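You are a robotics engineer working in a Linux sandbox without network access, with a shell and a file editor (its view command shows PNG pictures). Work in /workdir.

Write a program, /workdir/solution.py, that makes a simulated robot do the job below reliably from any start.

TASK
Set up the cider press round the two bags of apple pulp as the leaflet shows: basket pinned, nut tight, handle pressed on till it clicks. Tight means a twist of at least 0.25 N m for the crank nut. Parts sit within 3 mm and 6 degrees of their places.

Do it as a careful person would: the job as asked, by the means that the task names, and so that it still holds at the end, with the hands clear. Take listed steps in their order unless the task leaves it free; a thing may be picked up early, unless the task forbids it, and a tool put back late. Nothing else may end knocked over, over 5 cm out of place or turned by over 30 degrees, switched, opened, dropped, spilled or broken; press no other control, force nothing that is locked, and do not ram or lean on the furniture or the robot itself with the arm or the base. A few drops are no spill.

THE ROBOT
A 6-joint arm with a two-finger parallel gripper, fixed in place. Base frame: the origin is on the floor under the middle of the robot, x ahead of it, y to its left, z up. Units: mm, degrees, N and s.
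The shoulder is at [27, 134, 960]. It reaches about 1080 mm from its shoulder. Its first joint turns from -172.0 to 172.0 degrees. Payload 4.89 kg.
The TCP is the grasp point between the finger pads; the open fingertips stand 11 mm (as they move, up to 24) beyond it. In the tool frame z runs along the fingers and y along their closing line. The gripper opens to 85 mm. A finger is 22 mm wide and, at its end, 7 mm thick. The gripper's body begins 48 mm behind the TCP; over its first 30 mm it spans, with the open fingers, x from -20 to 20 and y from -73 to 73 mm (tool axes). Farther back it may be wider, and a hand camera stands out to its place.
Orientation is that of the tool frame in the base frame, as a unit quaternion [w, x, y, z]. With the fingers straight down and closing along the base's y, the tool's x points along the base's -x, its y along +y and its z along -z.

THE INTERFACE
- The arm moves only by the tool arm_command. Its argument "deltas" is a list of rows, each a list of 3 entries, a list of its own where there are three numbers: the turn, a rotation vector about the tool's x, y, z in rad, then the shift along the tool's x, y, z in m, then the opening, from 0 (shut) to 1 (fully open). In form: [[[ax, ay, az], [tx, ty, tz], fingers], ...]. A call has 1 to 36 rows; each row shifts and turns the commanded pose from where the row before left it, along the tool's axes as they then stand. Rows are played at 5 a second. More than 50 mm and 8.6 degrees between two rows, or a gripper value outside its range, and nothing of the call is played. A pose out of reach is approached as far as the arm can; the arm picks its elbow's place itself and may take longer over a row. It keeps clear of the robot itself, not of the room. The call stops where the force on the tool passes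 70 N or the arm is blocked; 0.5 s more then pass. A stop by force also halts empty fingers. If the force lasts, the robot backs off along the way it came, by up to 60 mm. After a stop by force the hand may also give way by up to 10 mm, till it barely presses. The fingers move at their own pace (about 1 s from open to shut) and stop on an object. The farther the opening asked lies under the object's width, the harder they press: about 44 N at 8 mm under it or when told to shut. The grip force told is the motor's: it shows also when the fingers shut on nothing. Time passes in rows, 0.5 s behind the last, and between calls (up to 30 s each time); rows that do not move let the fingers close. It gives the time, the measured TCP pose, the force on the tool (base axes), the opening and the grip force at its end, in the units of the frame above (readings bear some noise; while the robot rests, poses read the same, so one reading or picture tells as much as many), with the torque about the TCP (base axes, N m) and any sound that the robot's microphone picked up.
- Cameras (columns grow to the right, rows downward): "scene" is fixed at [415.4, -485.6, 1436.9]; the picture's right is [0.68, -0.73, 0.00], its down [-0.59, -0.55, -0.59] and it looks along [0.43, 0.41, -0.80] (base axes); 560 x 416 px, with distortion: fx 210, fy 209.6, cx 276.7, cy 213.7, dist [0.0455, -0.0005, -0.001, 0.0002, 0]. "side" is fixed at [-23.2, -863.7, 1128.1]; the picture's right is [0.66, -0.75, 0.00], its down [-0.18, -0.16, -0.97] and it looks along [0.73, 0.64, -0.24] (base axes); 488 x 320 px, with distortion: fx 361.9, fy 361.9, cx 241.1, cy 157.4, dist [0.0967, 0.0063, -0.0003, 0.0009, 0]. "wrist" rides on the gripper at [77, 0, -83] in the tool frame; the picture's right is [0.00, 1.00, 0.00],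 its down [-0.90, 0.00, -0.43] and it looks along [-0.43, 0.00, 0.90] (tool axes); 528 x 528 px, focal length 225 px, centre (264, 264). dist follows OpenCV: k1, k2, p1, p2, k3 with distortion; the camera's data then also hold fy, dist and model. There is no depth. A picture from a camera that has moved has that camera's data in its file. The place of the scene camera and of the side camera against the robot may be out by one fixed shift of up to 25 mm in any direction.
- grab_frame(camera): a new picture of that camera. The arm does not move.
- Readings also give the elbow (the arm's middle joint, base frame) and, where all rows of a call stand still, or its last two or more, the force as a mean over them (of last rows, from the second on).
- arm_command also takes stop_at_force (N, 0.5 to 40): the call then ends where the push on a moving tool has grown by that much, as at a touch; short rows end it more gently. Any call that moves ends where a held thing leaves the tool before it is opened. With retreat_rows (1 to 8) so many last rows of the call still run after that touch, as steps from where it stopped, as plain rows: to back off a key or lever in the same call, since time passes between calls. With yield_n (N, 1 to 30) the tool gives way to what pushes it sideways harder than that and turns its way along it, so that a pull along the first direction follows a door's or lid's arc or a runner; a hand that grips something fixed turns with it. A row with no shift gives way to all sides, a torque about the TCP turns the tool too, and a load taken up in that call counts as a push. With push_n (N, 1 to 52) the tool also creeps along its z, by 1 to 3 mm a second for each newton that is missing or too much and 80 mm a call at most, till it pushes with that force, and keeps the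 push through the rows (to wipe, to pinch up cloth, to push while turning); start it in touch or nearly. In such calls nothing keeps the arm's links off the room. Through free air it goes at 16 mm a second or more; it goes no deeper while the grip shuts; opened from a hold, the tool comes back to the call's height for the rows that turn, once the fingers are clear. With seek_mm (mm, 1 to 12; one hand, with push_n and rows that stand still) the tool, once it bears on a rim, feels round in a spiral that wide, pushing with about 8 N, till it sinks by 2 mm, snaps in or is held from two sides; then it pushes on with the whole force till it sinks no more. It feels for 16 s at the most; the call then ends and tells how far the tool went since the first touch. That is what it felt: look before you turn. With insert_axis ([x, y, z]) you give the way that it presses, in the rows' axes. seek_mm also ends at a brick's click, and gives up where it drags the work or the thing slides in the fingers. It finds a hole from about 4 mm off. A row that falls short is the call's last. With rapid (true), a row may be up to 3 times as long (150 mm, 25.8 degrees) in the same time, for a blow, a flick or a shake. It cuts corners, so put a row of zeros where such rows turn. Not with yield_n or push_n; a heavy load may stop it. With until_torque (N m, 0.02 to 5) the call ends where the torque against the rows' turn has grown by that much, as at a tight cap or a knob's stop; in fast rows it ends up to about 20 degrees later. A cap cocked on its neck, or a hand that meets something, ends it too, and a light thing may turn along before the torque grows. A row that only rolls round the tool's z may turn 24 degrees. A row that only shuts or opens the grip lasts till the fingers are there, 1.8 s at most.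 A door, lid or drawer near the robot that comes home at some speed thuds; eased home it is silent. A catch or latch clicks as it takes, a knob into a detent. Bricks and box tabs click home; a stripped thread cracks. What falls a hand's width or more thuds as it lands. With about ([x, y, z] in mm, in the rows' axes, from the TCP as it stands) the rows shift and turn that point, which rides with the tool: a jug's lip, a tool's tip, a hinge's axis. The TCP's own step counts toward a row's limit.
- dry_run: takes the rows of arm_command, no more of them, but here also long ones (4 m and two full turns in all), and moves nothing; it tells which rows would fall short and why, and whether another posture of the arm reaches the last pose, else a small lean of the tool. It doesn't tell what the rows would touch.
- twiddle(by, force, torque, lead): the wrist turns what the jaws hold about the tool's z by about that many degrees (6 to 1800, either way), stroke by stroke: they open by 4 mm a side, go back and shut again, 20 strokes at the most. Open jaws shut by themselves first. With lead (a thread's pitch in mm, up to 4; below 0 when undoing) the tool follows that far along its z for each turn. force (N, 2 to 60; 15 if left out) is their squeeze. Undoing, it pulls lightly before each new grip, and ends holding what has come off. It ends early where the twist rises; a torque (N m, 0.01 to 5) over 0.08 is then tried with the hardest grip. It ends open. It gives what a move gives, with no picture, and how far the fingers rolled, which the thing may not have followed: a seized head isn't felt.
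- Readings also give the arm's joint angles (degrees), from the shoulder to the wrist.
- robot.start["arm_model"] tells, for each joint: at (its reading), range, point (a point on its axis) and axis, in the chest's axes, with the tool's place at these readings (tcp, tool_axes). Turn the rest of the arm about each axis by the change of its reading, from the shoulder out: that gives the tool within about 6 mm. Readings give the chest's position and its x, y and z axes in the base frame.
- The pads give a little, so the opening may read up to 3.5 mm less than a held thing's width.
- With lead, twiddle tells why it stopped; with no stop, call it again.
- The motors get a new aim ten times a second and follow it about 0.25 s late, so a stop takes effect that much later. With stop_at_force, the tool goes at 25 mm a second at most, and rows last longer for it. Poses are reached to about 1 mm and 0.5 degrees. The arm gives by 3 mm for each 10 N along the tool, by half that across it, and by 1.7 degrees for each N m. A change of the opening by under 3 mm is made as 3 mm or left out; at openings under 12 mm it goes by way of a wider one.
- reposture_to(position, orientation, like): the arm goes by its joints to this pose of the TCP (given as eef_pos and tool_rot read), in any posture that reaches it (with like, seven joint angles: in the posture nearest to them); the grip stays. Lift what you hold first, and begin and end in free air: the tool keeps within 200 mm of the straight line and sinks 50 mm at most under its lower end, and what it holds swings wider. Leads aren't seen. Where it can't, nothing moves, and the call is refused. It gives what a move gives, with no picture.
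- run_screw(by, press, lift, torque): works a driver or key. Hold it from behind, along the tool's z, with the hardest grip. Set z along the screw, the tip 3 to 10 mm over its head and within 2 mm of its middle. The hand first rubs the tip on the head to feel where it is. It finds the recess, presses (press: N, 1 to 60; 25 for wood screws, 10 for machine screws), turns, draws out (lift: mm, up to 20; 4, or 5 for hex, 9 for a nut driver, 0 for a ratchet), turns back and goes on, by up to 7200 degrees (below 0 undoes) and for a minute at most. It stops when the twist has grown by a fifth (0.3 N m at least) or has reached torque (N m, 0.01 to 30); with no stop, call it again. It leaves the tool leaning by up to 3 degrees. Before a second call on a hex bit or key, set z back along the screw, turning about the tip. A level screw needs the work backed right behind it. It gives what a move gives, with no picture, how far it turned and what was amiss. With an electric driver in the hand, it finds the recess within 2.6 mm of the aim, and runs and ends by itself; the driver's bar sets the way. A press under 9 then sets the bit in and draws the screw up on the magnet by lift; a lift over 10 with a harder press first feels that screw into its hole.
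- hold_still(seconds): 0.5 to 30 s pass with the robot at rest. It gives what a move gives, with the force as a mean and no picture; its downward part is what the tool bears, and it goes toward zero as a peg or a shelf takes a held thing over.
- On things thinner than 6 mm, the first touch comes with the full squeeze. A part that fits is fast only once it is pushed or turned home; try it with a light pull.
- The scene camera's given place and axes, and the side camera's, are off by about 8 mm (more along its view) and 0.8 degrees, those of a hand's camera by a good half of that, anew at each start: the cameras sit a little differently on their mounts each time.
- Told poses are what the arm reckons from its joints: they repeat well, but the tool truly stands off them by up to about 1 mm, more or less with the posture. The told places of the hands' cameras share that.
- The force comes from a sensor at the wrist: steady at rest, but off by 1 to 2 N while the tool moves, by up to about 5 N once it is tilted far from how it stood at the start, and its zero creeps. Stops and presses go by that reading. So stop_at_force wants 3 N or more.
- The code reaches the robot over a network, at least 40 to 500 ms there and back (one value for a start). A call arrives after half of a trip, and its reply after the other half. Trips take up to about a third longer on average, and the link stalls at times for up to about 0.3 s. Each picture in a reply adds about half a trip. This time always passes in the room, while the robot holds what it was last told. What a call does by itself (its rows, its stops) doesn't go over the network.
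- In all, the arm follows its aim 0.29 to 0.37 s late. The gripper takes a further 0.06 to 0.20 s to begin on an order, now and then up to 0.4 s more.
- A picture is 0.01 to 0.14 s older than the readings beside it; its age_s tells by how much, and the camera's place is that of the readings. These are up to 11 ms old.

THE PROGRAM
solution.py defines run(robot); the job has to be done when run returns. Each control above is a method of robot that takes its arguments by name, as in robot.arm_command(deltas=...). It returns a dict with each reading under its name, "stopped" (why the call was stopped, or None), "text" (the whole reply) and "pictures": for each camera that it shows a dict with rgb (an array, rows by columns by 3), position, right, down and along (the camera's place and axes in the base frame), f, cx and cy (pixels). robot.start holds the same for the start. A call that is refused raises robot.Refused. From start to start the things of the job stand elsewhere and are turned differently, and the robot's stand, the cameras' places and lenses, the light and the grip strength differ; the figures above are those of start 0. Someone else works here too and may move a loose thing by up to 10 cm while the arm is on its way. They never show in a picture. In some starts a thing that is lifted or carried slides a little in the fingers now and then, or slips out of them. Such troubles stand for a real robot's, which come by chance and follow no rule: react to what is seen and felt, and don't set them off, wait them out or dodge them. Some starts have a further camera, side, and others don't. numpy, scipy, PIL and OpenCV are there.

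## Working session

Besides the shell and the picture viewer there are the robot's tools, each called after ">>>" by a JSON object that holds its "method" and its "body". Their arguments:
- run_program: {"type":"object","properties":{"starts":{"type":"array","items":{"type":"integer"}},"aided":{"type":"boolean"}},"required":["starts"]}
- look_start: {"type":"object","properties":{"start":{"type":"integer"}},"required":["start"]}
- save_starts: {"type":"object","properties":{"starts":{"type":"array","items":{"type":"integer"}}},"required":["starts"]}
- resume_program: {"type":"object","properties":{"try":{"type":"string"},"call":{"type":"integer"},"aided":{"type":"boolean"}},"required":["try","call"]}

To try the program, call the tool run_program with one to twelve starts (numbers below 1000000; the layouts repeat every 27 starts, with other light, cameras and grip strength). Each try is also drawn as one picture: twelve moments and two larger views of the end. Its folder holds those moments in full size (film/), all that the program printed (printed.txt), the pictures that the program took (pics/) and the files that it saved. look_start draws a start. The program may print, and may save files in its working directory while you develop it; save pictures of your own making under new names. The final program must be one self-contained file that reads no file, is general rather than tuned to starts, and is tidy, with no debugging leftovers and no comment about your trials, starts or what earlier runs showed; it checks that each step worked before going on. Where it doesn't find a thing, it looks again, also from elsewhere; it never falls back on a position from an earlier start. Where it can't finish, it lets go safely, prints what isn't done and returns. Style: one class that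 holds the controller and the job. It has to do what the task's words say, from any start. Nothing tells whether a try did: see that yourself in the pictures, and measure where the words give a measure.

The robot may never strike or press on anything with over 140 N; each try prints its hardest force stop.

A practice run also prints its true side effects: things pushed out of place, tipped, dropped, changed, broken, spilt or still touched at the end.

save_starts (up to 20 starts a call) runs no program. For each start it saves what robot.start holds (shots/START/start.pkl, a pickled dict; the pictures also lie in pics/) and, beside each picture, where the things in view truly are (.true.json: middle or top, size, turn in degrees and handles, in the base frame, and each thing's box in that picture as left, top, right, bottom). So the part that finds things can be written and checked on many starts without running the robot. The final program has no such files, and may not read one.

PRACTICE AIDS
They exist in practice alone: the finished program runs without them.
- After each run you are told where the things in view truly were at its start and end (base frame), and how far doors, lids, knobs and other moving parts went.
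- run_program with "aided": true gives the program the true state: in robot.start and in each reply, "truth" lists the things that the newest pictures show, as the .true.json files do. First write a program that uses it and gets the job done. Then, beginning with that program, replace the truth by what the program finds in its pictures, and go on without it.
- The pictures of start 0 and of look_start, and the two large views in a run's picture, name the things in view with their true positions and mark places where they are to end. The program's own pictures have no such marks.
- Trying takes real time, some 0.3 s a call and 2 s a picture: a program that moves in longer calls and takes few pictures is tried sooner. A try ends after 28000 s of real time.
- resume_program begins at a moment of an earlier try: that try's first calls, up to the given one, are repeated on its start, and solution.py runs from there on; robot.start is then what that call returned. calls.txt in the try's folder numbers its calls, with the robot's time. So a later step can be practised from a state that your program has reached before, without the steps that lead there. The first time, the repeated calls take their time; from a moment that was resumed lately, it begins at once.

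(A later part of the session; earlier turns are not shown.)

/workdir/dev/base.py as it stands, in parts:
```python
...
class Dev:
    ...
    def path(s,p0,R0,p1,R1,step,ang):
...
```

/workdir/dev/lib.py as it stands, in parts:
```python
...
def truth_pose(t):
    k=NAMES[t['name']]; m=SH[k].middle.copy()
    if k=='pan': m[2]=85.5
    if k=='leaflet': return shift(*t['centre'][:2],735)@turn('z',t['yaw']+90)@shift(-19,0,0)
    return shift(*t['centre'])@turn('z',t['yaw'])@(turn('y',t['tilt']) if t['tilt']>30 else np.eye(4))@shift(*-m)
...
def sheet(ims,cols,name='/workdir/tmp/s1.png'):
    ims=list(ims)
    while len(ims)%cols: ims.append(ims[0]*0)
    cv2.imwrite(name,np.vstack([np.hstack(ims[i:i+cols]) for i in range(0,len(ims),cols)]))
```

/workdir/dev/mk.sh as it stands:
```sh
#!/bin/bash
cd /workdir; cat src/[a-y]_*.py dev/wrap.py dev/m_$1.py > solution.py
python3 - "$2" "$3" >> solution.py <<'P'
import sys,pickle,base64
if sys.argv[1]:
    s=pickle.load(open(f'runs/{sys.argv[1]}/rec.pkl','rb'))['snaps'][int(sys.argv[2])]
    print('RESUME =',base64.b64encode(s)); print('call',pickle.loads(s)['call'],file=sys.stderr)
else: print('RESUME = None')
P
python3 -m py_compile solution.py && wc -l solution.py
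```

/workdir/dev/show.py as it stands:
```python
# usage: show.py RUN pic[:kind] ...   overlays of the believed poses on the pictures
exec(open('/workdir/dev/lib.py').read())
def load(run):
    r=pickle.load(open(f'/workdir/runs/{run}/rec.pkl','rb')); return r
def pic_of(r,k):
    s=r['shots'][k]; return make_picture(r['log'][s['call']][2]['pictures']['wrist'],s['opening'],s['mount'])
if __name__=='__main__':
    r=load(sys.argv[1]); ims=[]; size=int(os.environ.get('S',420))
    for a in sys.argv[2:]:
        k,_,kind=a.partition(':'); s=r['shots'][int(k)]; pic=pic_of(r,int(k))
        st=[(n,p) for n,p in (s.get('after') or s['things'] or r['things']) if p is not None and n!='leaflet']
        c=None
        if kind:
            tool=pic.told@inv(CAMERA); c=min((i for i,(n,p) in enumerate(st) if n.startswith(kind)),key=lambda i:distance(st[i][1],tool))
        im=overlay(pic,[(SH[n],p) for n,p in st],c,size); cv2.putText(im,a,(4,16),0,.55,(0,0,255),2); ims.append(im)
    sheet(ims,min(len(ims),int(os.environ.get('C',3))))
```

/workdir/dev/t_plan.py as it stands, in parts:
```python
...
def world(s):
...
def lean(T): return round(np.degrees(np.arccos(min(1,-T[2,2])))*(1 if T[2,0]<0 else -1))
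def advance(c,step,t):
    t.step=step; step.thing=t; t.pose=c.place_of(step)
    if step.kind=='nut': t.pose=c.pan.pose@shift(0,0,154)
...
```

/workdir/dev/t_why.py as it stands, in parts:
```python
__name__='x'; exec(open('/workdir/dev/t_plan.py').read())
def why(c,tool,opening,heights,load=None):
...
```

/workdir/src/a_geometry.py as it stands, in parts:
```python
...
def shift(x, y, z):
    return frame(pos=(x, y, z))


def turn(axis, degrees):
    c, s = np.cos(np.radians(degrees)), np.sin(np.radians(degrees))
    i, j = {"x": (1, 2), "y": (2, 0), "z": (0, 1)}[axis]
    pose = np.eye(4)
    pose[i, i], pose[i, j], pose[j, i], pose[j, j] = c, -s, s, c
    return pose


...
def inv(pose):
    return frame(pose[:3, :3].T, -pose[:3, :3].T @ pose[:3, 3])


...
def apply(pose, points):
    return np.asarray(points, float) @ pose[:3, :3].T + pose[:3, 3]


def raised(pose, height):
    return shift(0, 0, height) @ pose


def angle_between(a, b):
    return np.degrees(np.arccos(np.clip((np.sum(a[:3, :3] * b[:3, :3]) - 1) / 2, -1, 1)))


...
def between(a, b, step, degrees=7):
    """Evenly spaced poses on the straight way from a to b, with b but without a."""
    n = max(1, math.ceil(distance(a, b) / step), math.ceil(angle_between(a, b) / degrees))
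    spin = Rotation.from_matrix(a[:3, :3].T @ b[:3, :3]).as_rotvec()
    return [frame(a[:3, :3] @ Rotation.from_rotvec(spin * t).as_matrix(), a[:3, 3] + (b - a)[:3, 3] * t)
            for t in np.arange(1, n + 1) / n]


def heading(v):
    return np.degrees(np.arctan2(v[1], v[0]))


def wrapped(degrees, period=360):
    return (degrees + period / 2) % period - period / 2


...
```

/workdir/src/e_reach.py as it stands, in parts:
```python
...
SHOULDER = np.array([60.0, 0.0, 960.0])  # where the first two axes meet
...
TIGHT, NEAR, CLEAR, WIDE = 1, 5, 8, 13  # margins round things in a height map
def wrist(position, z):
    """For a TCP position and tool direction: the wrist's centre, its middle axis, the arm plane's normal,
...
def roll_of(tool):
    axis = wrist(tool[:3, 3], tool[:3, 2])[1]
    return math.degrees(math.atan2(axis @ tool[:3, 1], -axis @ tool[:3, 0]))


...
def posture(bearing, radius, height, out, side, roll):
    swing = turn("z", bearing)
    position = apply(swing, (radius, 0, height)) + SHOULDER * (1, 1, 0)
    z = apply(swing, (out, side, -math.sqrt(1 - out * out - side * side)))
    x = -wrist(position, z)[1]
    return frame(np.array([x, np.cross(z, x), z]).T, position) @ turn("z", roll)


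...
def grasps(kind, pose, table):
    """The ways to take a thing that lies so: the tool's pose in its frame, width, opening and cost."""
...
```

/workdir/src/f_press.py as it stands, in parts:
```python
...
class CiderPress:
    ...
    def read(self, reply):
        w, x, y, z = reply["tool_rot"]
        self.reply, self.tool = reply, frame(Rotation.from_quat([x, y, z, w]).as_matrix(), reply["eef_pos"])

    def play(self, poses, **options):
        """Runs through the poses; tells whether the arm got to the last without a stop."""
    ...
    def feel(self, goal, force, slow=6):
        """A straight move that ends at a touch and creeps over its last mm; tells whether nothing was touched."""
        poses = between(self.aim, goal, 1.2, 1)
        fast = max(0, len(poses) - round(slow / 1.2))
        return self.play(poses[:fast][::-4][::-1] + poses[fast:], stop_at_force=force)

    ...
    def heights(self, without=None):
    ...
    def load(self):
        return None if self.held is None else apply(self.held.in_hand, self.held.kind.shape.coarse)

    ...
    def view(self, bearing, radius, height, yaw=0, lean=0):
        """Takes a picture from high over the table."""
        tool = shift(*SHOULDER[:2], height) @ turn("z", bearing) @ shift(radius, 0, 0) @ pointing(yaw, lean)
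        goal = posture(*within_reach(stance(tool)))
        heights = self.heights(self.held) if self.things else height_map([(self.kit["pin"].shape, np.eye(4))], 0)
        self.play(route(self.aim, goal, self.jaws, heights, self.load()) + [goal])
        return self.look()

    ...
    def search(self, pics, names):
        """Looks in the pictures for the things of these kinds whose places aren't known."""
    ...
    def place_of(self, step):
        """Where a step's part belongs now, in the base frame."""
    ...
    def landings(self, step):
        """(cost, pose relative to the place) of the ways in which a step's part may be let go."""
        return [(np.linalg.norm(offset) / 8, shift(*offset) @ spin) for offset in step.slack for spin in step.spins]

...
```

View /workdir/start0/pics/000_scene.png

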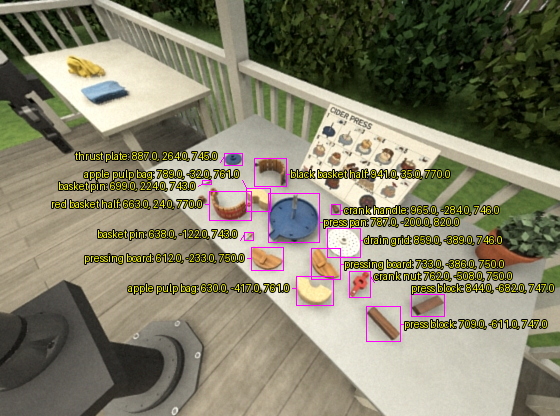

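```bash
cd /workdir && python3 dev/t_why.py 016_start43:6 016_start57:6 016_start61:6 016_start46:1 2>&1 | cut -c1-200
```

```text
right pin at [780.22  20.96 741.91] rel pan [-119.91   30.44    7.44] r 721 176
   -60 {'stretch-': 4, 'fingers+': 4}
   -55 {'stretch-': 4, 'fingers+': 4}
   -50 {'fingers-': 4, 'fingers+': 4}
   -45 {'fingers-': 4, 'fingers+': 4}
   -40 {'fingers-': 4, 'fingers+': 4}
   -35 {'fingers-': 4, 'fingers+': 4}
   -30 {'fingers-': 4, 'fingers+': 4}
   -25 {'fingers-': 4, 'fingers+': 4}
   -20 {'fingers-': 8}
   -15 {'fingers-': 8}
   -10 {'fingers-': 8}
   -5 {'fingers-': 8}
   0 {'fingers-': 8}
   5 {'fingers-': 8}
   10 {'fingers-': 8}
   15 {'fingers-': 8}
   20 {'fingers-': 8}
   25 {'fingers+': 4, 'fingers-': 4}
   30 {'fingers+': 4, 'fingers-': 4}
   35 {'fingers+': 4, 'fingers-': 4}
   40 {'fingers+': 4, 'roll-': 4}
   45 {'fingers+': 4, 'roll-': 4}
spots [[ 615.   38.]
 [ 591. -214.]
 [ 591.   98.]
 [ 819.   86.]
 [ 747.  230.]
 [ 807.  146.]
 [ 615.  158.]
 [ 555.   26.]
 [ 687.   38.]
 [ 699.  350.]]
right pin at [1213.47  -84.86  741.74] rel pan [-146.67  438.6     7.4 ] r 1157 176
   -60 {'stretch-': 4, 'stretch+': 4}
   -55 {'stretch-': 4, 'stretch+': 4}
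   -50 {'stretch-': 4, 'stretch+': 4}
   -45 {'stretch-': 4, 'stretch+': 4}
   -40 {'stretch-': 4, 'stretch+': 4}
   -35 {'stretch-': 4, 'stretch+': 4}
   -30 {'stretch-': 4, 'stretch+': 4}
   -25 {'stretch-': 4, 'stretch+': 4}
   -20 {'stretch-': 8}
   -15 {'stretch-': 8}
   -10 {'stretch-': 8}
   -5 {'stretch-': 8}
   0 {'stretch-': 8}
   5 {'stretch-': 8}
   10 {'stretch-': 8}
   15 {'stretch-': 8}
   20 {'stretch-': 8}
   25 {'stretch+': 4, 'stretch-': 4}
   30 {'stretch+': 4, 'stretch-': 4}
   35 {'stretch+': 4, 'stretch-': 4}
   40 {'stretch+': 4, 'stretch-': 4}
   45 {'stretch+': 4, 'stretch-': 4}
spots [[687.   2.]
 [723.  62.]
 [627. -34.]
 [771.  14.]
 [747. 122.]
 [615.  26.]
 [711. 242.]
 [795.  74.]
 [759. 182.]
 [831.   2.]]
Traceback (most recent call last):
  File "/workdir/dev/t_why.py", line 26, in <module>
    advance(c,step,min(ts,key=lambda t:np.linalg.norm(t.pose[:2,3]-SHOULDER[:2])))
                   ~~~^^^^^^^^^^^^^^^^^^^^^^^^^^^^^^^^^^^^^^^^^^^^^^^^^^^^^^^^^^^
  File "/workdir/dev/t_why.py", line 26, in <lambda>
    advance(c,step,min(ts,key=lambda t:np.linalg.norm(t.pose[:2,3]-SHOULDER[:2])))
                                                      ~~~~~~^^^^^^
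TypeError: 'NoneType' object is not subscriptable
```

```bash
cd /workdir && cat > dev/top.py <<'E'
# usage: top.py RUN...  top view of surveyed things
__name__='x'; exec(open('/workdir/dev/t_plan.py').read())
ims=[]
for s in sys.argv[1:]:
    c=world(s); H=c.heights(); top=H.levels[TIGHT]-c.table
    im=cv2.applyColorMap(np.clip(top*1.4+40*(top>1),0,255).astype(np.uint8),cv2.COLORMAP_JET)
    big=np.zeros((1300,1900,3),np.uint8); o=np.round(H.corner).astype(int)+(0,950)
    big[o[0]:o[0]+im.shape[0],o[1]:o[1]+im.shape[1]]=im[:1300-o[0],:1900-o[1]]
    for r in (700,800,900): cv2.circle(big,(950,60),r,(255,255,255),1)
    P=c.pan.pose
    for d,col in (((82,0,0),(0,0,255)),((0,57,0),(0,255,0))):
        p=apply(P,d); cv2.circle(big,(int(p[1]+950),int(p[0])),7,col,-1)
    cx,cy=int(P[0,3]),int(P[1,3]+950)
    big=cv2.copyMakeBorder(big,500,500,500,500,0)[cx:cx+1000,cy:cy+1000][::-1,::-1]
    big=cv2.resize(big,(500,500),interpolation=cv2.INTER_AREA); cv2.putText(big,s+' r%.0f yaw%.0f'%(np.linalg.norm(P[:2,3]-SHOULDER[:2]),wrapped(heading(P[:,0])+90-heading(P[:2,3]-SHOULDER[:2]))),(4,16),0,.55,(255,255,255),1); ims.append(big)
sheet(ims,min(len(ims),int(os.environ.get('C',2))))
E
python3 dev/top.py 016_start43 016_start57 016_start61 016_start46
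```

```text
(no output)
```

View /workdir/tmp/s1.png

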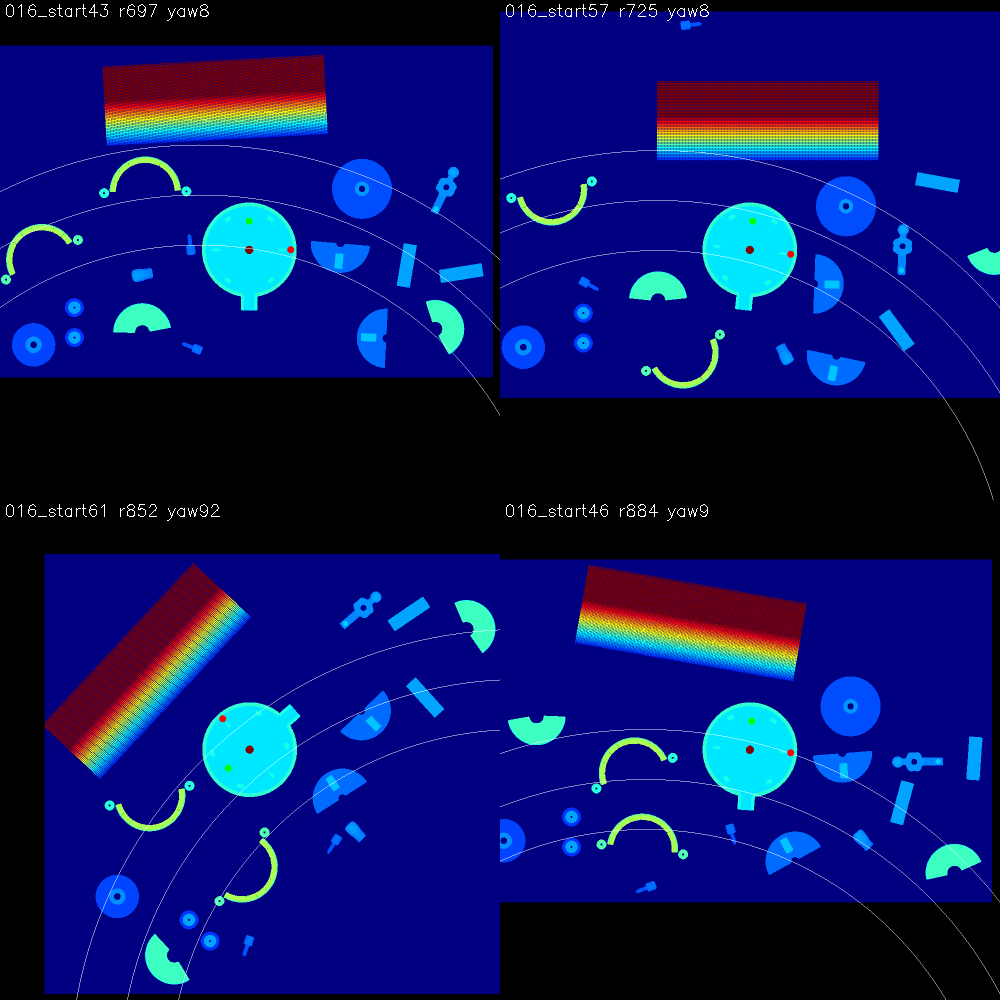

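```bash
cd /workdir && for a in 42:115 48:47 49:255 49:305; do s=${a%:*}; n=${a#*:}; echo "--- $s"; awk -v n=$n '$1>=n-7 && $1<=n' runs/016_start$s/log.txt | cut -c1-170; done; S=400 C=3 python3 dev/show.py 016_start42 36 37 38 39 40 41; grep -n "pic" runs/016_start42/log.txt | awk '$2>=112 && $2<=125'
```

```text
--- 42
108 203.4     arm 1  731.9 -551.7 877.3 F -0.4 -0.7 0.5 T 0.0 o 22.1 0.0 q7 -63.0 
109 204.8     arm 3  732.0 -551.7 851.1 F 0.0 -0.2 0.5 T 0.01 o 22.1 0.0 q7 -63.0 
110 207.1     arm 8 {'stop_at_force': 6} 732.1 -551.7 821.6 F 0.3 0.0 0.4 T 0.0 o 22.1 0.0 q7 -63.0 
111 207.1     pic 36
111 207.1 at grasp 0.61 461 [ 0.1 -0.1 -0. ] 0.0 tool off [ 0.1  1.5 -0.7]
112 208.6     arm 1  732.1 -551.8 821.8 F 0.1 -0.7 1.4 T 0.0 o 9.6 31.8 q7 -63.0 
112 208.6 width 7.8 9.6
113 209.9     arm 3  732.3 -551.6 836.2 F -0.3 -0.2 -1.3 T 0.0 o 9.6 32.0 q7 -63.0 
114 209.9     pic 37
114 209.9 in hand 0.56 (0.56; 2) 379 [ 0.3 -0.3  0.4] [-0.2  0.   0.1]
114 209.9 landing [0. 0. 0.]
115 213.4     arm 15  515.6 -673.7 932.3 F 0.2 0.0 0.3 T -0.01 o 0.0 24.1 q7 -88.1 row 14: the held thing left the to
115 213.4 SLIPPED black half [ 492.2 -614.4  844.9]
115 213.4 relocate ['black half']
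--- 48
 40  92.4     arm 1  794.4 455.3 770.9 F -0.4 -2.2 -0.6 T -0.06 o 25.1 26.1 q7 74.2 
 40  92.4 width 26 25.1
 41  93.7     arm 3  795.2 454.9 785.6 F -0.5 -1.8 -2.4 T -0.11 o 25.1 26.9 q7 74.2 
 42  93.7     pic 18
 42  93.7 in hand 0.77 (0.77; 2) 194 [ 0.5  0.2 -0.3] [0.1 0.1 0.1]
 42  93.7 landing [0. 0. 3.]
 43  97.6     arm 15  598.7 527.5 955.8 F -1.0 -1.4 -1.3 T -0.09 o 25.1 26.2 q7 37.2 
 44  97.6     pic 19
 44  97.6 in hand 0.70 (0.70; 2) 195 [-2.  -0.   2.7] [-0.1 -0.3 -0.1]
 44  97.6 pan 0.41 57 [-0.  -0.2  0. ] 0.23
 45  98.8     arm 2  598.7 527.4 955.7 F -1.2 -1.6 -1.6 T -0.13 o 25.1 26.1 q7 37.1 
 46  99.9     arm 2  596.9 528.6 955.5 F -0.7 -1.4 -1.2 T -0.12 o 25.1 26.2 q7 37.2 
 47 101.9     arm 33 {'stop_at_force': 5} 597.4 528.3 924.3 F -1.3 -1.3 -0.2 T -0.09 o 14.9 0.1 q7 37.2 row 8: the held thing left the too heard: thud
 47 101.9 SLIPPED grid [591.5 529.9 885.4]
 47 101.9 relocate ['grid']
--- 49
248 421.3     arm 1  667.9 -607.2 830.2 F 0.6 0.9 -0.1 T 0.01 o 38.1 0.2 q7 -69.1 
249 422.5     arm 3  668.9 -606.6 805.4 F 0.5 0.6 1.1 T 0.01 o 38.1 0.0 q7 -69.0 
250 424.8     arm 8 {'stop_at_force': 6} 667.8 -606.6 774.9 F 0.9 1.1 0.8 T 0.0 o 38.1 0.0 q7 -69.0 
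251 424.8     pic 74
251 424.8 at grasp 0.85 111 [ 0.1  0.1 -0. ] 0.1 tool off [0.4 0.2 0.6]
252 426.2     arm 1  667.8 -606.6 774.8 F 0.6 0.6 0.8 T 0.01 o 23.9 21.1 q7 -69.1 
252 426.2 width 23.6 23.9
253 427.5     arm 3  668.0 -606.5 790.4 F -0.3 0.7 0.6 T -0.01 o 23.9 20.9 q7 -69.0 
254 427.5     pic 75
254 427.5 in hand 0.87 (0.87; 2) 69 [0. 0. 1.] [-0.1 -0.6  0.2]
254 427.5 landing [0. 0. 0.]
255 429.5     arm 19  692.4 -465.8 789.9 F 0.8 0.7 0.2 T -0.01 o 14.9 0.1 q7 -56.2 row 6: the held thing left the too
255 429.5 SLIPPED block [ 723.  -460.3  749.1]
255 429.5 relocate ['block']
--- 49
298 508.4     arm 1  798.4 -593.9 816.8 F 1.7 -0.1 -0.3 T -0.07 o 52.4 0.0 q7 17.8 
299 509.7     arm 3  798.5 -593.8 791.8 F 1.0 0.0 0.3 T -0.02 o 52.4 0.0 q7 18.4 
300 511.9     arm 8 {'stop_at_force': 6} 798.2 -593.7 761.6 F 1.5 -0.5 -0.5 T -0.04 o 52.4 0.1 q7 18.3 
301 511.9     pic 89
301 511.9 at grasp 0.61 272 [ 0.2 -0.6  0. ] 0.1 tool off [ 0.1 -0.6  0.5]
302 513.3     arm 1  798.3 -593.7 761.8 F 1.6 -0.1 -0.5 T -0.02 o 38.8 23.2 q7 18.3 
302 513.3 width 38.6 38.8
303 514.6     arm 3  798.2 -593.9 777.0 F 1.5 0.0 -3.5 T -0.07 o 38.8 23.6 q7 18.3 
304 514.6     pic 90
304 514.6 in hand 0.54 (0.54; 2) 227 [-0.3 -0.1  0.4] [ 0.4  0.2 -0.3]
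304 514.6 landing [0. 0. 0.]
305 516.4     arm 9  730.9 -495.3 775.9 F 1.2 -0.6 -0.5 T -0.02 o 29.1 0.0 q7 8.0 row 5: the held thing left the too
305 516.4 SLIPPED nut [ 735.  -501.1  748.5]
305 516.4 relocate ['nut']
```

```bash
cd /workdir && S=400 C=3 python3 dev/show.py 016_start42 37 38 39 40 41 43; grep -v "  arm\|  pic" runs/016_start42/log.txt | tail -5 | cut -c1-150
```

```text
115 213.4 SLIPPED black half [ 492.2 -614.4  844.9]
115 213.4 relocate ['black half']
147 261.1 not found
147 261.1 relocate ['black half']
179 307.8 not found
```

View /workdir/tmp/s1.png

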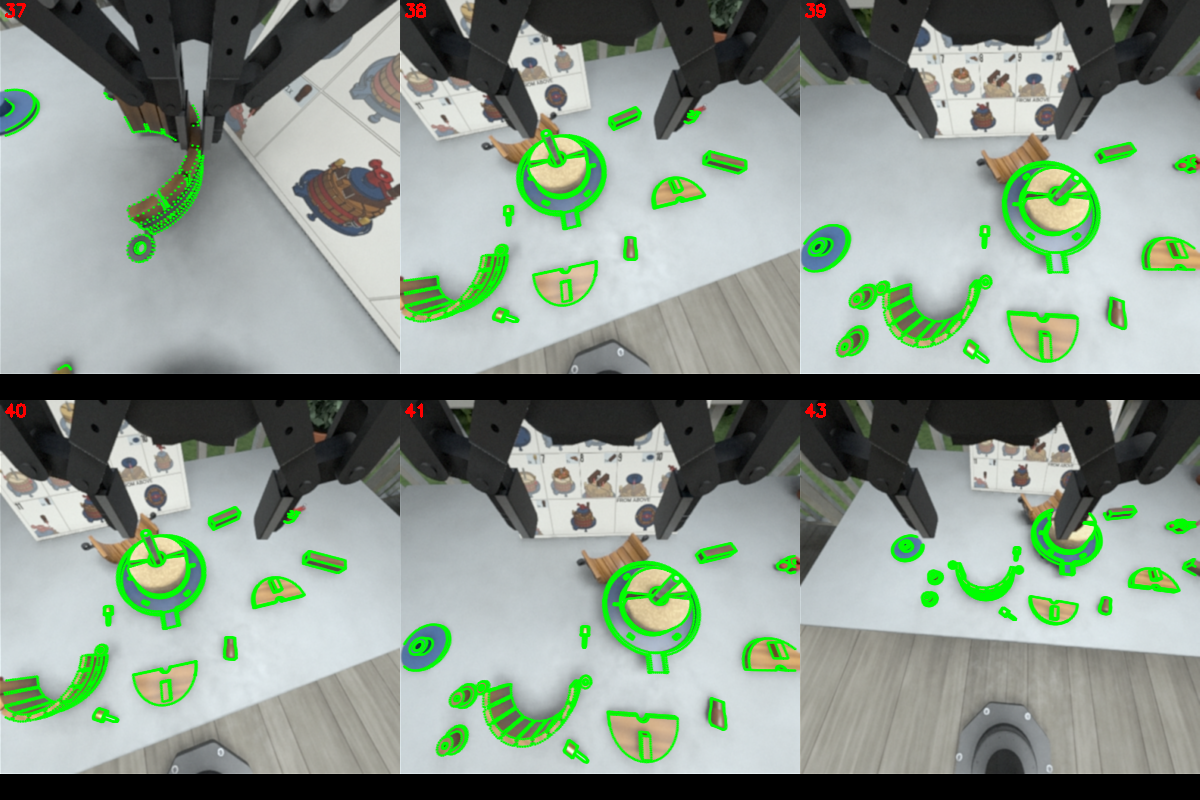

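```bash
cd /workdir && cat > tmp/v.py <<'E'
__name__='x'; exec(open('/workdir/dev/t_plan.py').read())
def info(c):
    P=c.pan.pose; return 'r%.0f b%.0f yaw%.0f'%(np.linalg.norm(P[:2,3]-SHOULDER[:2]),heading(P[:2,3]-SHOULDER[:2]),wrapped(heading(P[:,0])+90-heading(P[:2,3]-SHOULDER[:2])))
for L in range(27):
    out=[]
    for s in (L,L+27):
        if os.path.exists(f'shots/{s}'): out.append(f'{s}: '+info(world(str(s))))
    for d in sorted(glob.glob('runs/*')):
        s=int(d.split('start')[1])
        if s%27==L and s>29 and os.path.exists(d+'/rec.pkl'):
            r=pickle.load(open(d+'/rec.pkl','rb')); T=[t for t in r['log'][0][2].get('truth') or [] if t['name']=='press pan']
            if T and not any(o.startswith(f'{s}:') for o in out): out.append(f'{s}: '+info(SimpleNamespace(pan=SimpleNamespace(pose=truth_pose(T[0])))))
    print(' | '.join(out))
E
python3 tmp/v.py
```

```text
0: r767 b-15 yaw15 | 27: r767 b-15 yaw15
1: r726 b40 yaw6 | 28: r726 b40 yaw6 | 55: r726 b40 yaw6
2: r664 b-53 yaw8 | 29: r664 b-53 yaw8
3: r726 b-15 yaw9 | 57: r726 b-15 yaw9
4: r750 b52 yaw-8
5: r822 b-54 yaw3
6: r722 b-56 yaw11
7: r852 b39 yaw92 | 61: r852 b39 yaw92
8: r764 b-15 yaw15
9: r642 b-4 yaw4 | 36: r642 b-4 yaw4
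10: r672 b-57 yaw12 | 37: r672 b-57 yaw12
11: r695 b-55 yaw7 | 38: r695 b-55 yaw7
12: r759 b12 yaw-11 | 39: r759 b12 yaw-11
13: r781 b40 yaw6 | 40: r781 b40 yaw6
14: r741 b-19 yaw-175 | 41: r741 b-19 yaw-175
15: r749 b-56 yaw8 | 42: r750 b-56 yaw8
16: r697 b-8 yaw8 | 43: r697 b-8 yaw8
17: r776 b-3 yaw3 | 44: r776 b-3 yaw3
18: r734 b44 yaw-2 | 45: r733 b44 yaw-2
19: r885 b-14 yaw10 | 46: r885 b-14 yaw10
20: r630 b-5 yaw8 | 47: r630 b-5 yaw8
21: r751 b45 yaw1 | 48: r751 b45 yaw1
22: r671 b-17 yaw17 | 49: r671 b-17 yaw17
23: r621 b-10 yaw-35 | 50: r621 b-10 yaw-35
24: r699 b-57 yaw19
25: r656 b-54 yaw10
26: r742 b-4 yaw4
```

```bash
cd /workdir && cat > tmp/v.py <<'E'
import sys; sys.argv=sys.argv[:1]
exec(open('/workdir/dev/t_why.py').read())
c=world('016_start46')
step=c.steps[0]; advance(c,step,[t for t in c.things if t.kind.name=='grid'][0])
step=c.steps[1]; t=[t for t in c.things if t.kind.name=='bag'][0]; H=c.heights(t)
by=Counter()
for g in grasps(t.kind,t.pose,c.table):
    for _,L in c.landings(step):
        T=c.place_of(step)@L@g.tool
        by[lean(T),why(c,T,g.width+6,H,apply(inv(g.tool),t.kind.shape.coarse))]+=1
        if abs(lean(T))<11 and L[1,3]==0 and g.opening-g.width>10: print(lean(T),g.tool[:3,3],'%.0f'%wrist(T[:3,3],T[:3,2])[3],'%.0f'%roll_of(T),why(c,T,g.width+6,H))
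print(sorted(by.items()))
E
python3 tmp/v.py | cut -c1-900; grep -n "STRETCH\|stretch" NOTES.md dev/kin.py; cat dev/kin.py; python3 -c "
import pickle;s=pickle.load(open('shots/0/start.pkl','rb'));print(s['arm_model'])"
```

```text
-10 [-24.74  30.15  49.95] 807 -98 hover
-5 [-23.8   30.05  49.23] 807 -99 hover
0 [-22.99  29.97  48.35] 808 -100 fingers
5 [-22.19  29.88  49.23] 809 -102 fingers
10 [-21.25  29.78  49.95] 810 -103 fingers
-10 [-21.25  29.78  49.95] 810 77 fingers
-5 [-22.19  29.88  49.23] 809 78 fingers
0 [-22.99  29.97  48.35] 808 80 fingers
5 [-23.8   30.05  49.23] 807 81 hover
10 [-24.74  30.15  49.95] 807 82 hover
-10 [-28.82  29.98  50.19] 806 -97 hover
-5 [-27.86  29.88  49.47] 807 -99 hover
0 [-27.03  29.79  48.59] 807 -100 hover
5 [-26.21  29.7   49.47] 808 -101 fingers
10 [-25.25  29.6   50.19] 810 -103 fingers
-10 [-25.25  29.6   50.19] 810 77 fingers
-5 [-26.21  29.7   49.47] 808 79 fingers
0 [-27.03  29.79  48.59] 807 80 housing
5 [-27.86  29.88  49.47] 807 81 hover
10 [-28.82  29.98  50.19] 806 83 hover
-10 [21.25 29.78 49.95] 803 -113 fingers
-5 [22.19 29.88 49.23] 809 -114 fingers
0 [22.99 29.97 48.35] 815 -115 stretch
5 [23.8  30.05 49.23] 822 -116 stretch
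10 [24.74 30.15 49.95] 830 -118 stretch
-10 [24.74 30.15 49.95] 830 62 stretch
-5 [23.8  30.05 49.23] 822 64 stretch
0 [22.99 29.97 48.35] 815 65 stretch
5 [22.19 29.88 49.23] 809 66 fingers
10 [21.25 29.78 49.95] 803 67 fingers
-10 [25.25 29.6  50.19] 803 -113 fingers
-5 [26.21 29.7  49.47] 809 -114 fingers
0 [27.03 29.79 48.59] 816 -115 stretch
5 [27.86 29.88 49.47] 823 -117 stretch
10 [28.82 29.98 50.19] 831 -118 stretch
-10 [28.82 29.98 50.19] 831 62 stretch
-5 [27.86 29.88 49.47] 823 63 stretch
0 [27.03 29.79 48.59] 816 65 stretch
5 [26.21 29.7  49.47] 809 66 fingers
10 [25.25 29.6  50.19] 803 67 fingers
[((-60, 'fingers'), 15), ((-60, 'stretch'), 55), ((-55, 'fingers'), 20), ((-55, 'stretch'), 60), ((-50, 'fingers'), 20), ((-50, 'stretch'), 60), ((-45, 'fingers'), 20), ((-45, 'stretch'), 60), ((-40, 'fingers'), 20), ((-40, 'hover'), 4), ((-40, 'stretch'), 56), ((-35, 'fingers'), 20), ((-35, 'hover'), 4), ((-35, 'stretch'), 56), ((-30, 'fingers'), 20), ((-30, 'hover'), 4), ((-30, 'stretch'), 56), ((-25, 'fingers'), 20), ((-25, 'hover'), 8), ((-25, 'stretch'), 52), ((-20, 'fingers'), 20), ((-20, 'hover'), 8), ((-20, 'stretch'), 52), ((-15, 'fingers'), 22), ((-15, 'hover'), 8), ((-15, 'stretch'), 50), ((-10, 'fingers'), 20), ((-10, 'hover'), 8), ((-10, 'stretch'), 52), ((-5, 'fingers'), 14), ((-5, 'hover'), 8), ((-5, 'stretch'), 58), ((0, 'fingers'), 8), ((0, 'housing'), 4), ((0, 'hover'), 4), ((0, 'stretch'), 64), ((5, 'fingers'), 14), ((5, 'hover'), 8), ((5, 'stretch'), 58), ((10, 'finge
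import numpy as np
def ik(p,R):
    z=R[:,2]; c=p-242*z-np.array([60,0,960.])
    q1=np.arctan2(c[1],c[0])-np.arcsin(134/np.hypot(c[0],c[1]))
    n=np.array([-np.sin(q1),np.cos(q1),0]); e=np.array([np.cos(q1),np.sin(q1),0])
    a=np.cross(z,n); a/=np.linalg.norm(a)
    w=c-100*a; d=np.hypot(w@e,w[2])
    roll=np.degrees(np.arctan2(a@R[:,1],-a@R[:,0]))
    return np.degrees(q1),d,roll
{'at': [13.85, -15.12, 0.0, 108.8, 93.77, 90.02, 13.81], 'range': [[-170.0, 170.0], [-95.0, 112.0], [0.0, 0.0], [2.0, 164.0], [-66.0, 273.0], [-170.0, 170.0], [-175.0, 175.0]], 'point': [[60.0, 0.0, 0.0], [27.0, 134.0, 0.0], [27.0, 134.0, 0.0], [-49.3, -19.7, 410.3], [330.5, 73.9, 385.1], [300.1, 197.2, 385.1], [397.3, 221.2, 285.3]], 'axis': [[0.0, 0.0, 1.0], [-0.2394, 0.9709, 0.0], [0.0, 0.0, 0.0], [-0.2394, 0.9709, 0.0], [0.2394, -0.9709, 0.0], [-0.9709, -0.2394, -0.0015], [0.0016, 0.0, -1.0]], 'slides': [False, False, False, False, False, False, False], 'tcp': [397.6, 221.2, 143.2], 'tool_axes': [[-1.0, -0.0007, -0.0016], [-0.0007, 1.0, 0.0], [0.0016, 0.0, -1.0]]}
```

```bash
cd /workdir && cat > dev/m_reach.py <<'E'
def main(c):
    c.view(0,800,1100)
    for s in (805,812,816,820,824,828,832,835):
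        r=800
        while wrist(*posture(0,r,1100,0,0,0)[:3,[3,2]].T)[3]<s: r+=.5
        goal=posture(0,r,1100,0,0,0)
        c.play(between(c.aim,goal,20)+[goal])
        print(s,r,c.reply['stopped'],c.tool[:3,3]-goal[:3,3],'%.2f'%angle_between(c.tool,goal),c.reply['joint angles'],c.reply['time'],c.reply['contact_force'])
        g2=raised(goal,-30); c.feel(g2,6); print('   down',c.reply['stopped'],c.tool[:3,3]-g2[:3,3],c.reply['time'],c.reply['contact_force']); c.play(between(c.aim,goal,20)+[goal])
E
dev/mk.sh reach
```

```text
1540 solution.py
```

>>> {"method": "run_program", "body": {"starts": [46], "aided": true}}

```text
start 46: the program ran to its end; ended at 53 s after 26 calls; force stops 0; side effects: none; picture: runs/017_start46/film.png
truly, at the start (base frame, mm): press pan middle [907.0, -206.0, 820.0], turned -94.0 degrees; drain grid middle [1007.0, -408.0, 746.0], turned -93.0 degrees; apple pulp bag middle [958.0, 218.0, 761.0], turned 94.0 degrees; apple pulp bag middle [701.0, -607.0, 761.0], turned -72.0 degrees; black basket half middle [901.0, 35.0, 770.0], turned -68.0 degrees; red basket half middle [751.0, 5.0, 770.0], turned -97.0 degrees; basket pin middle [750.0, -171.0, 743.0], turned 104.0 degrees; basket pin middle [642.0, 1.0, 743.0], turned 23.0 degrees; pressing board middle [723.0, -283.0, 750.0], turned -61.0 degrees; pressing board middle [884.0, -394.0, 750.0], turned 95.0 degrees; press block middle [903.0, -655.0, 747.0], turned 86.0 degrees; press block middle [814.0, -511.0, 747.0], turned 75.0 degrees; thrust plate middle [737.0, 285.0, 745.0], turned -65.0 degrees; crank nut middle [896.0, -542.0, 750.0], turned -89.0 degrees; crank handle middle [739.0, -433.0, 746.0], turned -138.0 degrees
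truly, at the end (base frame, mm): press pan middle [907.0, -206.0, 820.0], turned -94.0 degrees; drain grid middle [1007.0, -408.0, 746.0], turned -93.0 degrees; apple pulp bag middle [958.0, 218.0, 761.0], turned 94.0 degrees; apple pulp bag middle [701.0, -607.0, 761.0], turned -72.0 degrees; black basket half middle [901.0, 35.0, 770.0], turned -68.0 degrees; red basket half middle [751.0, 5.0, 770.0], turned -97.0 degrees; basket pin middle [750.0, -171.0, 743.0], turned 104.0 degrees; basket pin middle [642.0, 1.0, 743.0], turned 23.0 degrees; pressing board middle [723.0, -283.0, 750.0], turned -61.0 degrees; pressing board middle [884.0, -394.0, 750.0], turned 95.0 degrees; press block middle [903.0, -655.0, 747.0], turned 86.0 degrees; press block middle [814.0, -511.0, 747.0], turned 75.0 degrees; thrust plate middle [737.0, 285.0, 745.0], turned -65.0 degrees; crank nut middle [896.0, -542.0, 750.0], turned -89.0 degrees; crank handle middle [739.0, -433.0, 746.0], turned -138.0 degrees; leaflet middle [1200.0, -97.0, 868.0], turned -101.0 degrees
805 820.0 None [-0.3 -0.  -1.2] 0.16 [-9.4, 52.3, 0.0, 19.6, 71.8, 90.0, 0.1] 7.1 [-0.2, 0.2, 0.1]
   down None [-0.2 -0.2 -0.8] 10.0 [0.2, 0.2, 0.2]
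812 827.5 None [-0.5  0.3 -0.8] 0.23 [-9.3, 55.7, 0.0, 13.1, 68.7, 90.0, 0.2] 12.9 [-0.5, -0.1, 0.2]
   down None [-0.3  0.  -0.6] 15.9 [-0.3, -0.2, 0.3]
816 832.0 None [-0.2 -0.2 -0.6] 0.27 [-9.3, 59.2, 0.0, 6.1, 65.2, 90.0, 0.2] 18.8 [0.0, -0.3, 0.3]
   down None [-0.2  0.  -0.2] 21.7 [0.1, 0.0, 0.3]
820 836.5 None [-1.6 -0.7 -1.6] 0.37 [-9.3, 61.7, 0.0, 1.1, 63.0, 89.9, -0.3] 24.8 [-0.3, 0.5, 0.0]
   down None [-0.2  0.1 -0.3] 27.7 [0.1, -0.1, 0.1]
824 841.0 None [-6.3  0.  -1.4] 0.34 [-9.3, 61.3, 0.0, 1.9, 63.5, 89.9, -0.3] 30.5 [0.3, 0.1, 0.0]
   down None [-6.1 -0.3 -1.2] 33.4 [-0.1, -0.1, -0.2]
828 845.5 None [-8.1 -0.1 -2.7] 0.77 [-9.3, 61.7, 0.0, 1.5, 63.8, 89.6, -0.3] 36.4 [-0.2, 0.2, 0.1]
   down None [-5.6 -0.4 -1.2] 39.4 [-0.2, 0.1, 0.1]
832 850.0 None [-12.7  -0.2  -2.6] 0.47 [-9.2, 61.9, 0.0, 1.1, 63.5, 89.9, -0.2] 42.3 [0.4, -0.2, 0.0]
   down None [-12.7  -0.1  -2.3] 45.2 [0.1, 0.0, 0.5]
835 853.5 None [-14.4   0.2  -3.5] 0.81 [-9.2, 62.0, 0.0, 1.1, 63.9, 89.9, -0.2] 48.3 [0.1, -0.1, 0.3]
   down None [-12.8   0.2  -2.8] 51.2 [0.3, 0.0, 0.5]
real 27 cpu 2 calls 27 pics 1
```

```bash
cd /workdir
python3 dev/rep.py 016 0.0 | grep "all done" | cut -d'|' -f2 | tr ']' '\n' | sed -E 's/^[-0-9]+\/[0-9]+//' | python3 -c "
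import sys,re,numpy as np,collections
d=collections.defaultdict(list)
for l in sys.stdin:
    m=re.search(r'(\w+)\[(.*)',l)
    if m: d[m[1]].append(np.array(m[2].split(),float))
for k in sorted(d):
    a=np.array([v for v in d[k] if np.linalg.norm(v)<6]); print(k,len(a),a.mean(0).round(1),a.std(0).round(1))
"; grep -h "misfit" runs/016_start{44,45,49,50,55}/log.txt | grep "block\|board" | cut -c10-120; ls -t tmp | head -40 | tr '\n' ' '
```

```text
bag0 6 [-1.1 -0.1  0.3] [0.6 1.  0. ]
bag1 6 [-0.2  0.2  0.3] [0.4 0.9 0. ]
block0 6 [-0.  -1.4  0. ] [0.6 0.8 0. ]
block1 6 [-0.4 -2.2  0. ] [0.8 0.3 0. ]
board0 6 [-0.2 -1.2  0. ] [0.5 0.7 0. ]
board1 6 [ 0.2 -1.   0. ] [0.9 0.6 0. ]
grid0 6 [-0.4 -0.2  0. ] [0.7 0.5 0. ]
half0 10 [ 0.2 -0.4  0. ] [0.5 0.7 0. ]
pin0 6 [ 0.2 -0.1  0.5] [0.7 1.1 0. ]
pin1 5 [ 0.3 -0.7  0.5] [0.6 0.4 0. ]
plate0 6 [-0.1 -1.   0. ] [0.5 0.5 0. ]
 misfit back board 0.58 0.55 231 [ 0.1 -0.4 -0.4] [ 0.3  0.  -0.2]
 misfit front board 0.74 0.74 231 [-0.2 -0.4  0. ] [-0.1  0.   0.1]
 misfit left block 0.63 0.61 111 [ 0.3 -0.  -0. ] [ -0.   -0.3 179.7]
 misfit right block 0.61 0.61 84 [ 0.9 -0.4 -0. ] [  0.1  -0.1 180. ]
 misfit back board 0.61 0.57 215 [ 0.9 -0.6 -0. ] [-0.  -0.3 -0.2]
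 misfit front board 0.78 0.75 222 [ 0.2 -0.1 -0.1] [ 0.1  0.  -0.4]
 misfit left block 0.61 0.58 111 [-0.8 -1.3 -0.1] [  -0.    -0.4 -180. ]
 misfit right block 0.63 0.61 111 [ 0.2  0.3 -0.1] [ -0.1   0.9 179.6]
 misfit back board 0.62 0.58 225 [-0.1  0.3 -0.3] [ 0.  -0.  -0.4]
 misfit front board 0.72 0.72 215 [ 0.1 -0.4  0.4] [-0.4 -0.   0.1]
 misfit left block 0.46 0.46 84 [-0.7 -0.7 -0. ] [   0.1    0.2 -179.6]
 misfit right block 0.59 0.58 111 [ 0.4 -0.9 -0.1] [   0.     0.4 -179.7]
 misfit back board 0.51 0.48 209 [-0.1 -0.4 -0.1] [-0.2  0.2 -0.1]
 misfit front board 0.72 0.72 197 [-0.8 -0.5  0.2] [-0.4  0.  -0.4]
 misfit left block 0.51 0.50 111 [-1.4 -0.8 -0.1] [ -0.1  -0.1 179.9]
 misfit right block 0.51 0.51 111 [-0.3 -0.9 -0.1] [0.1 0.  0.3]
 misfit back board 0.58 0.56 215 [-1.1  0.1 -0.1] [ 0.2 -0.1  0.3]
 misfit front board 0.75 0.75 207 [-1.   0.7  0.2] [-0.3 -0.2  0.5]
 misfit left block 0.58 0.56 111 [ 0.  -0.2 -0.1] [ -0.2   0.6 179.8]
 misfit right block 0.46 0.45 111 [-0.3 -0.5 -0.1] [  -0.2   -0.6 -179.7]
v.py s1.png b.txt a.txt o2 o1 found31.pkl lf35.png found27.pkl lf30.png lf34.png lf29.png lf33.png lf28.png lf32.png lf27.png lf31.png m9.pkl cal.pkl fit.pkl sheet.png s2.png crop.py sheet.py tri.py up.png up.py lay.py m_side.png m_wrist.png m_scene.png mont.py 
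```

```bash
cd /workdir && cat > tmp/v.py <<'E'
exec(open('/workdir/dev/lib.py').read())
for d in ['015_start41']+[f'016_start{s}' for s in (44,45,47,49,50,55)]:
    r=pickle.load(open(f'runs/{d}/rec.pkl','rb')); last={}
    for n,k,o in r['log']:
        for t in o.get('truth') or []: last.setdefault(t['name'],[]).append(t)
    pan,nut,h=[last[k][-1] for k in('press pan','crank nut','crank handle')]
    P=truth_pose(pan); N=truth_pose(nut); H=shift(*h['centre'])@turn('z',nut['yaw'])@shift(-48,0,0)
    B=r['things'][0][1]
    print(d,'nut',(inv(P)@N)[:2,3],'hdl',(inv(P)@H)[:2,3],'believed pan',(inv(P)@B)[:3,3],'%.1f'%heading((inv(P)@B)[:,0]),'survey',(inv(P)@r['survey'][0][1])[:2,3] if r.get('survey') else '', 'size',pan['size'], 'moved',np.array(pan['centre'])-last['press pan'][0]['centre'])
    print('    blocks believed',[(inv(P)@p)[:2,3] for n,p in r['things'] if n=='block'],'true',[(inv(P)@truth_pose(t))[:2,3] for t in last['press block'][-2:]])
print(last['press block'][-1],last['pressing board'][-1],nut)
E
python3 tmp/v.py
```

```text
015_start41 nut [ 0.12 -0.46] hdl [ 0.87 -0.74] believed pan [-0.38  0.72 -0.69] -0.1 survey  size [187.0, 214.0, 171.0] moved [0. 0. 0.]
    blocks believed [array([27.62,  0.65]), array([-28.38,   0.78])] true [array([-27.88,  -0.47]), array([28.14,  2.16])]
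016_start44 nut [-0.3  -0.61] hdl [-0.72  0.04] believed pan [-0.79 -0.99  0.38] 0.9 survey [-0.56 -0.22] size [187.0, 214.0, 171.0] moved [0. 0. 0.]
    blocks believed [array([-28.47,  -1.43]), array([28.1 , -0.99])] true [array([-28. ,  -2.1]), array([28. , -1.1])]
016_start45 nut [-0.1  -0.75] hdl [-0.85  0.2 ] believed pan [-1.51 -1.21  0.2 ] 0.2 survey [-1.49 -1.39] size [187.0, 214.0, 171.0] moved [0. 0. 0.]
    blocks believed [array([-30.31,  -2.62]), array([26.7 , -0.83])] true [array([28.4 , -0.99]), array([-29.58,  -2.61])]
016_start47 nut [ 0.52 -0.35] hdl [-1.45  0.22] believed pan [ 0.97 -0.82  0.07] -179.5 survey [ 0.08 -0.8 ] size [187.0, 214.0, 171.0] moved [0. 0. 0.]
    blocks believed [array([-26.61,  -0.88]), array([29.37, -0.58])] true [array([28.69, -0.58]), array([-27.44,  -1.65])]
016_start49 nut [ 0.09 -0.4 ] hdl [0.21 0.67] believed pan [0.58 0.33 0.16] -0.1 survey [0.1  0.31] size [187.0, 214.0, 171.0] moved [0. 0. 0.]
    blocks believed [array([28.96, -0.64]), array([-28.17,  -0.29])] true [array([28. , -1.1]), array([-29. ,  -2.1])]
016_start50 nut [-0.05 -0.79] hdl [ 0.69 -1.03] believed pan [-0.7  -0.21  0.53] -0.0 survey [-0.12 -0.79] size [187.0, 214.0, 171.0] moved [0. 0. 0.]
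    blocks believed [array([26.95, -1.09]), array([-30.08,  -0.97])] true [array([26.87, -3.2 ]), array([-28.99,  -2.49])]
016_start55 nut [ 0.69 -0.86] hdl [-0.43 -0.43] believed pan [ 0.66 -1.26  0.2 ] 0.7 survey [ 0.33 -0.28] size [187.0, 214.0, 171.0] moved [0. 0. 0.]
    blocks believed [array([28.4 , -1.43]), array([-27.32,  -1.84])] true [array([27.78, -1.56]), array([-27.39,  -2.01])]
{'name': 'press block', 'centre': [593.0, 487.0, 857.0], 'size': [24.0, 84.0, 24.0], 'yaw': -43.0, 'tilt': 0, 'foot_top_z': [845.0, 869.0]} {'name': 'pressing board', 'centre': [593.0, 445.0, 846.0], 'size': [116.0, 56.0, 30.0], 'yaw': 136.0, 'tilt': 0, 'foot_top_z': [831.0, 861.0]} {'name': 'crank nut', 'centre': [615.0, 462.0, 904.0], 'size': [98.0, 40.0, 31.0], 'yaw': -81.0, 'tilt': 0, 'foot_top_z': [889.0, 920.0]}
```

```bash
cd /workdir && for s in 50 45; do awk '/===== (left|right) block/{p=1} /===== thrust/{p=0} p' runs/016_start$s/log.txt | grep -A14 "landing \[" | grep -v "  pic" | cut -c10-125 | head -26; echo; done
```

```text
 landing [0. 0. 0.]
     arm 26  712.6 -106.0 905.6 F 0.3 0.0 0.4 T 0.01 o 24.1 30.8 q7 23.7 
 in hand 0.61 (0.51; 17) 87 [-0.7  0.2  2.2] [ 0.3 -2.2  0.1]
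 pan 0.51 380 [-0.2  0.2  0. ] -0.03
     arm 2  712.8 -106.2 905.8 F 0.6 0.3 0.8 T 0.02 o 24.1 31.4 q7 23.2 
     arm 7 {'stop_at_force': 5} 713.3 -106.2 888.0 F 0.6 0.1 1.2 T 0.01 o 24.1 31.5 q7 23.2 
 lowered [0 0] [ 0.1  1.4 -0.5]
     arm 1  713.3 -106.1 888.0 F 0.8 -0.2 1.3 T 0.02 o 30.1 0.0 q7 23.2 
     arm 5  712.7 -106.6 907.5 F 0.1 -0.3 0.6 T 0.0 o 30.1 0.0 q7 23.2 
     arm 3  713.0 -106.4 932.7 F 0.2 0.2 0.4 T 0.02 o 30.1 0.1 q7 23.2 
     arm 1  713.0 -106.4 932.8 F 0.1 0.0 0.5 T 0.02 o 85.0 0.2 q7 23.2 
 pan 0.55 411 [0.1 0.  0. ] -0.03
 misfit left block 0.51 0.50 111 [-1.4 -0.8 -0.1] [ -0.1  -0.1 179.9]

 landing [0. 0. 0.]
     arm 13  672.2 -144.4 917.1 F 0.4 -0.1 0.9 T 0.01 o 24.1 29.4 q7 19.6 
 in hand 0.64 (0.58; 17) 87 [-0.3 -0.2  1.3] [-0.2 -4.8  0. ]
 pan 0.48 403 [ 0.  -0.4  0. ] -0.04
     arm 2  672.6 -145.0 917.5 F 0.8 -0.3 0.5 T 0.01 o 24.1 30.0 q7 19.1 
     arm 5 {'stop_at_force': 6} 673.0 -144.7 896.9 F 0.6 -0.2 0.9 T 0.02 o 24.1 30.0 q7 19.1 
 in hand 0.65 (0.65; 2) 88 [ 0.  -0.2  0.1] [-0.1  0.2  0. ]
 pan 0.50 373 [0.1 0.2 0. ] -0.01
     arm 2  673.0 -144.6 897.1 F 0.0 -0.3 0.9 T 0.02 o 24.1 29.9 q7 19.2 
     arm 5 {'stop_at_force': 5} 673.0 -145.0 887.9 F 0.2 0.1 0.7 T 0.04 o 24.1 30.1 q7 19.2 
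 lowered [0 0] [ 0.1  0.9 -0.9]
     arm 1  673.0 -145.0 887.9 F 0.4 0.1 1.0 T 0.03 o 30.1 0.1 q7 19.2 

 landing [0. 0. 0.]
     arm 25  544.9 505.3 956.4 F 0.6 0.1 -0.1 T 0.0 o 24.1 36.5 q7 -7.0 
     arm 2  545.2 506.6 959.6 F 0.0 0.1 -1.1 T -0.01 o 24.1 36.6 q7 -6.9 
 in hand 0.82 (0.82; 2) 69 [-0.1 -0.1  0.4] [ 0.  -0.3 -0.2]
 pan 0.64 418 [-0.1  0.1  0. ] 0.21
     arm 2  545.5 506.9 959.6 F 0.9 0.6 -0.9 T -0.02 o 24.1 36.8 q7 -6.9 
     arm 14 {'stop_at_force': 6} 545.7 506.6 894.9 F -0.1 0.2 -0.3 T 0.0 o 24.1 36.9 q7 -6.9 
 in hand 0.79 (0.79; 2) 69 [-0.1  0.1  0.3] [-0.  -0.1  0. ]
 pan 0.59 384 [0.1 0.1 0. ] -0.08
     arm 2  545.6 506.6 894.7 F -0.1 0.6 -0.2 T 0.0 o 24.1 36.5 q7 -6.9 
     arm 5 {'stop_at_force': 5} 545.6 506.4 886.2 F 0.5 0.4 0.3 T -0.01 o 24.1 36.6 q7 -6.9 
 lowered [0 0] [-0.5 -0.1 -0.7]
     arm 1  545.6 506.4 886.2 F 0.5 0.4 -0.2 T -0.01 o 29.9 0.0 q7 -6.9 

 landing [0. 0. 0.]
     arm 19  627.2 506.0 915.6 F 0.4 0.4 -1.0 T -0.01 o 24.1 36.9 q7 -10.8 
 in hand 0.62 (0.53; 2) 86 [-0.6 -0.   0.6] [0.3 1.7 0.1]
 pan 0.54 414 [0.5 0.4 0. ] -0.23
     arm 2  626.6 504.9 915.4 F 0.2 0.2 -1.0 T -0.01 o 24.1 36.7 q7 -10.4 
     arm 2  628.8 504.3 915.3 F 0.4 0.4 -0.9 T -0.01 o 24.1 36.7 q7 -11.0 
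     arm 5 {'stop_at_force': 6} 628.9 504.4 894.5 F 0.6 0.4 -0.1 T 0.0 o 24.1 37.1 q7 -11.0 
 in hand 0.69 (0.69; 2) 86 [0.  0.2 0. ] [ 0.3  0.2 -0.2]
 pan 0.49 389 [-0.2  0.2  0. ] -0.06
     arm 2  629.0 504.3 894.7 F 0.4 0.3 -0.5 T 0.0 o 24.1 36.4 q7 -10.7 
     arm 5 {'stop_at_force': 5} 629.3 504.6 887.2 F 0.4 -0.6 3.6 T 0.03 o 24.1 36.6 q7 -10.7 
 lowered [0 0] [1.  0.2 0.7]
```

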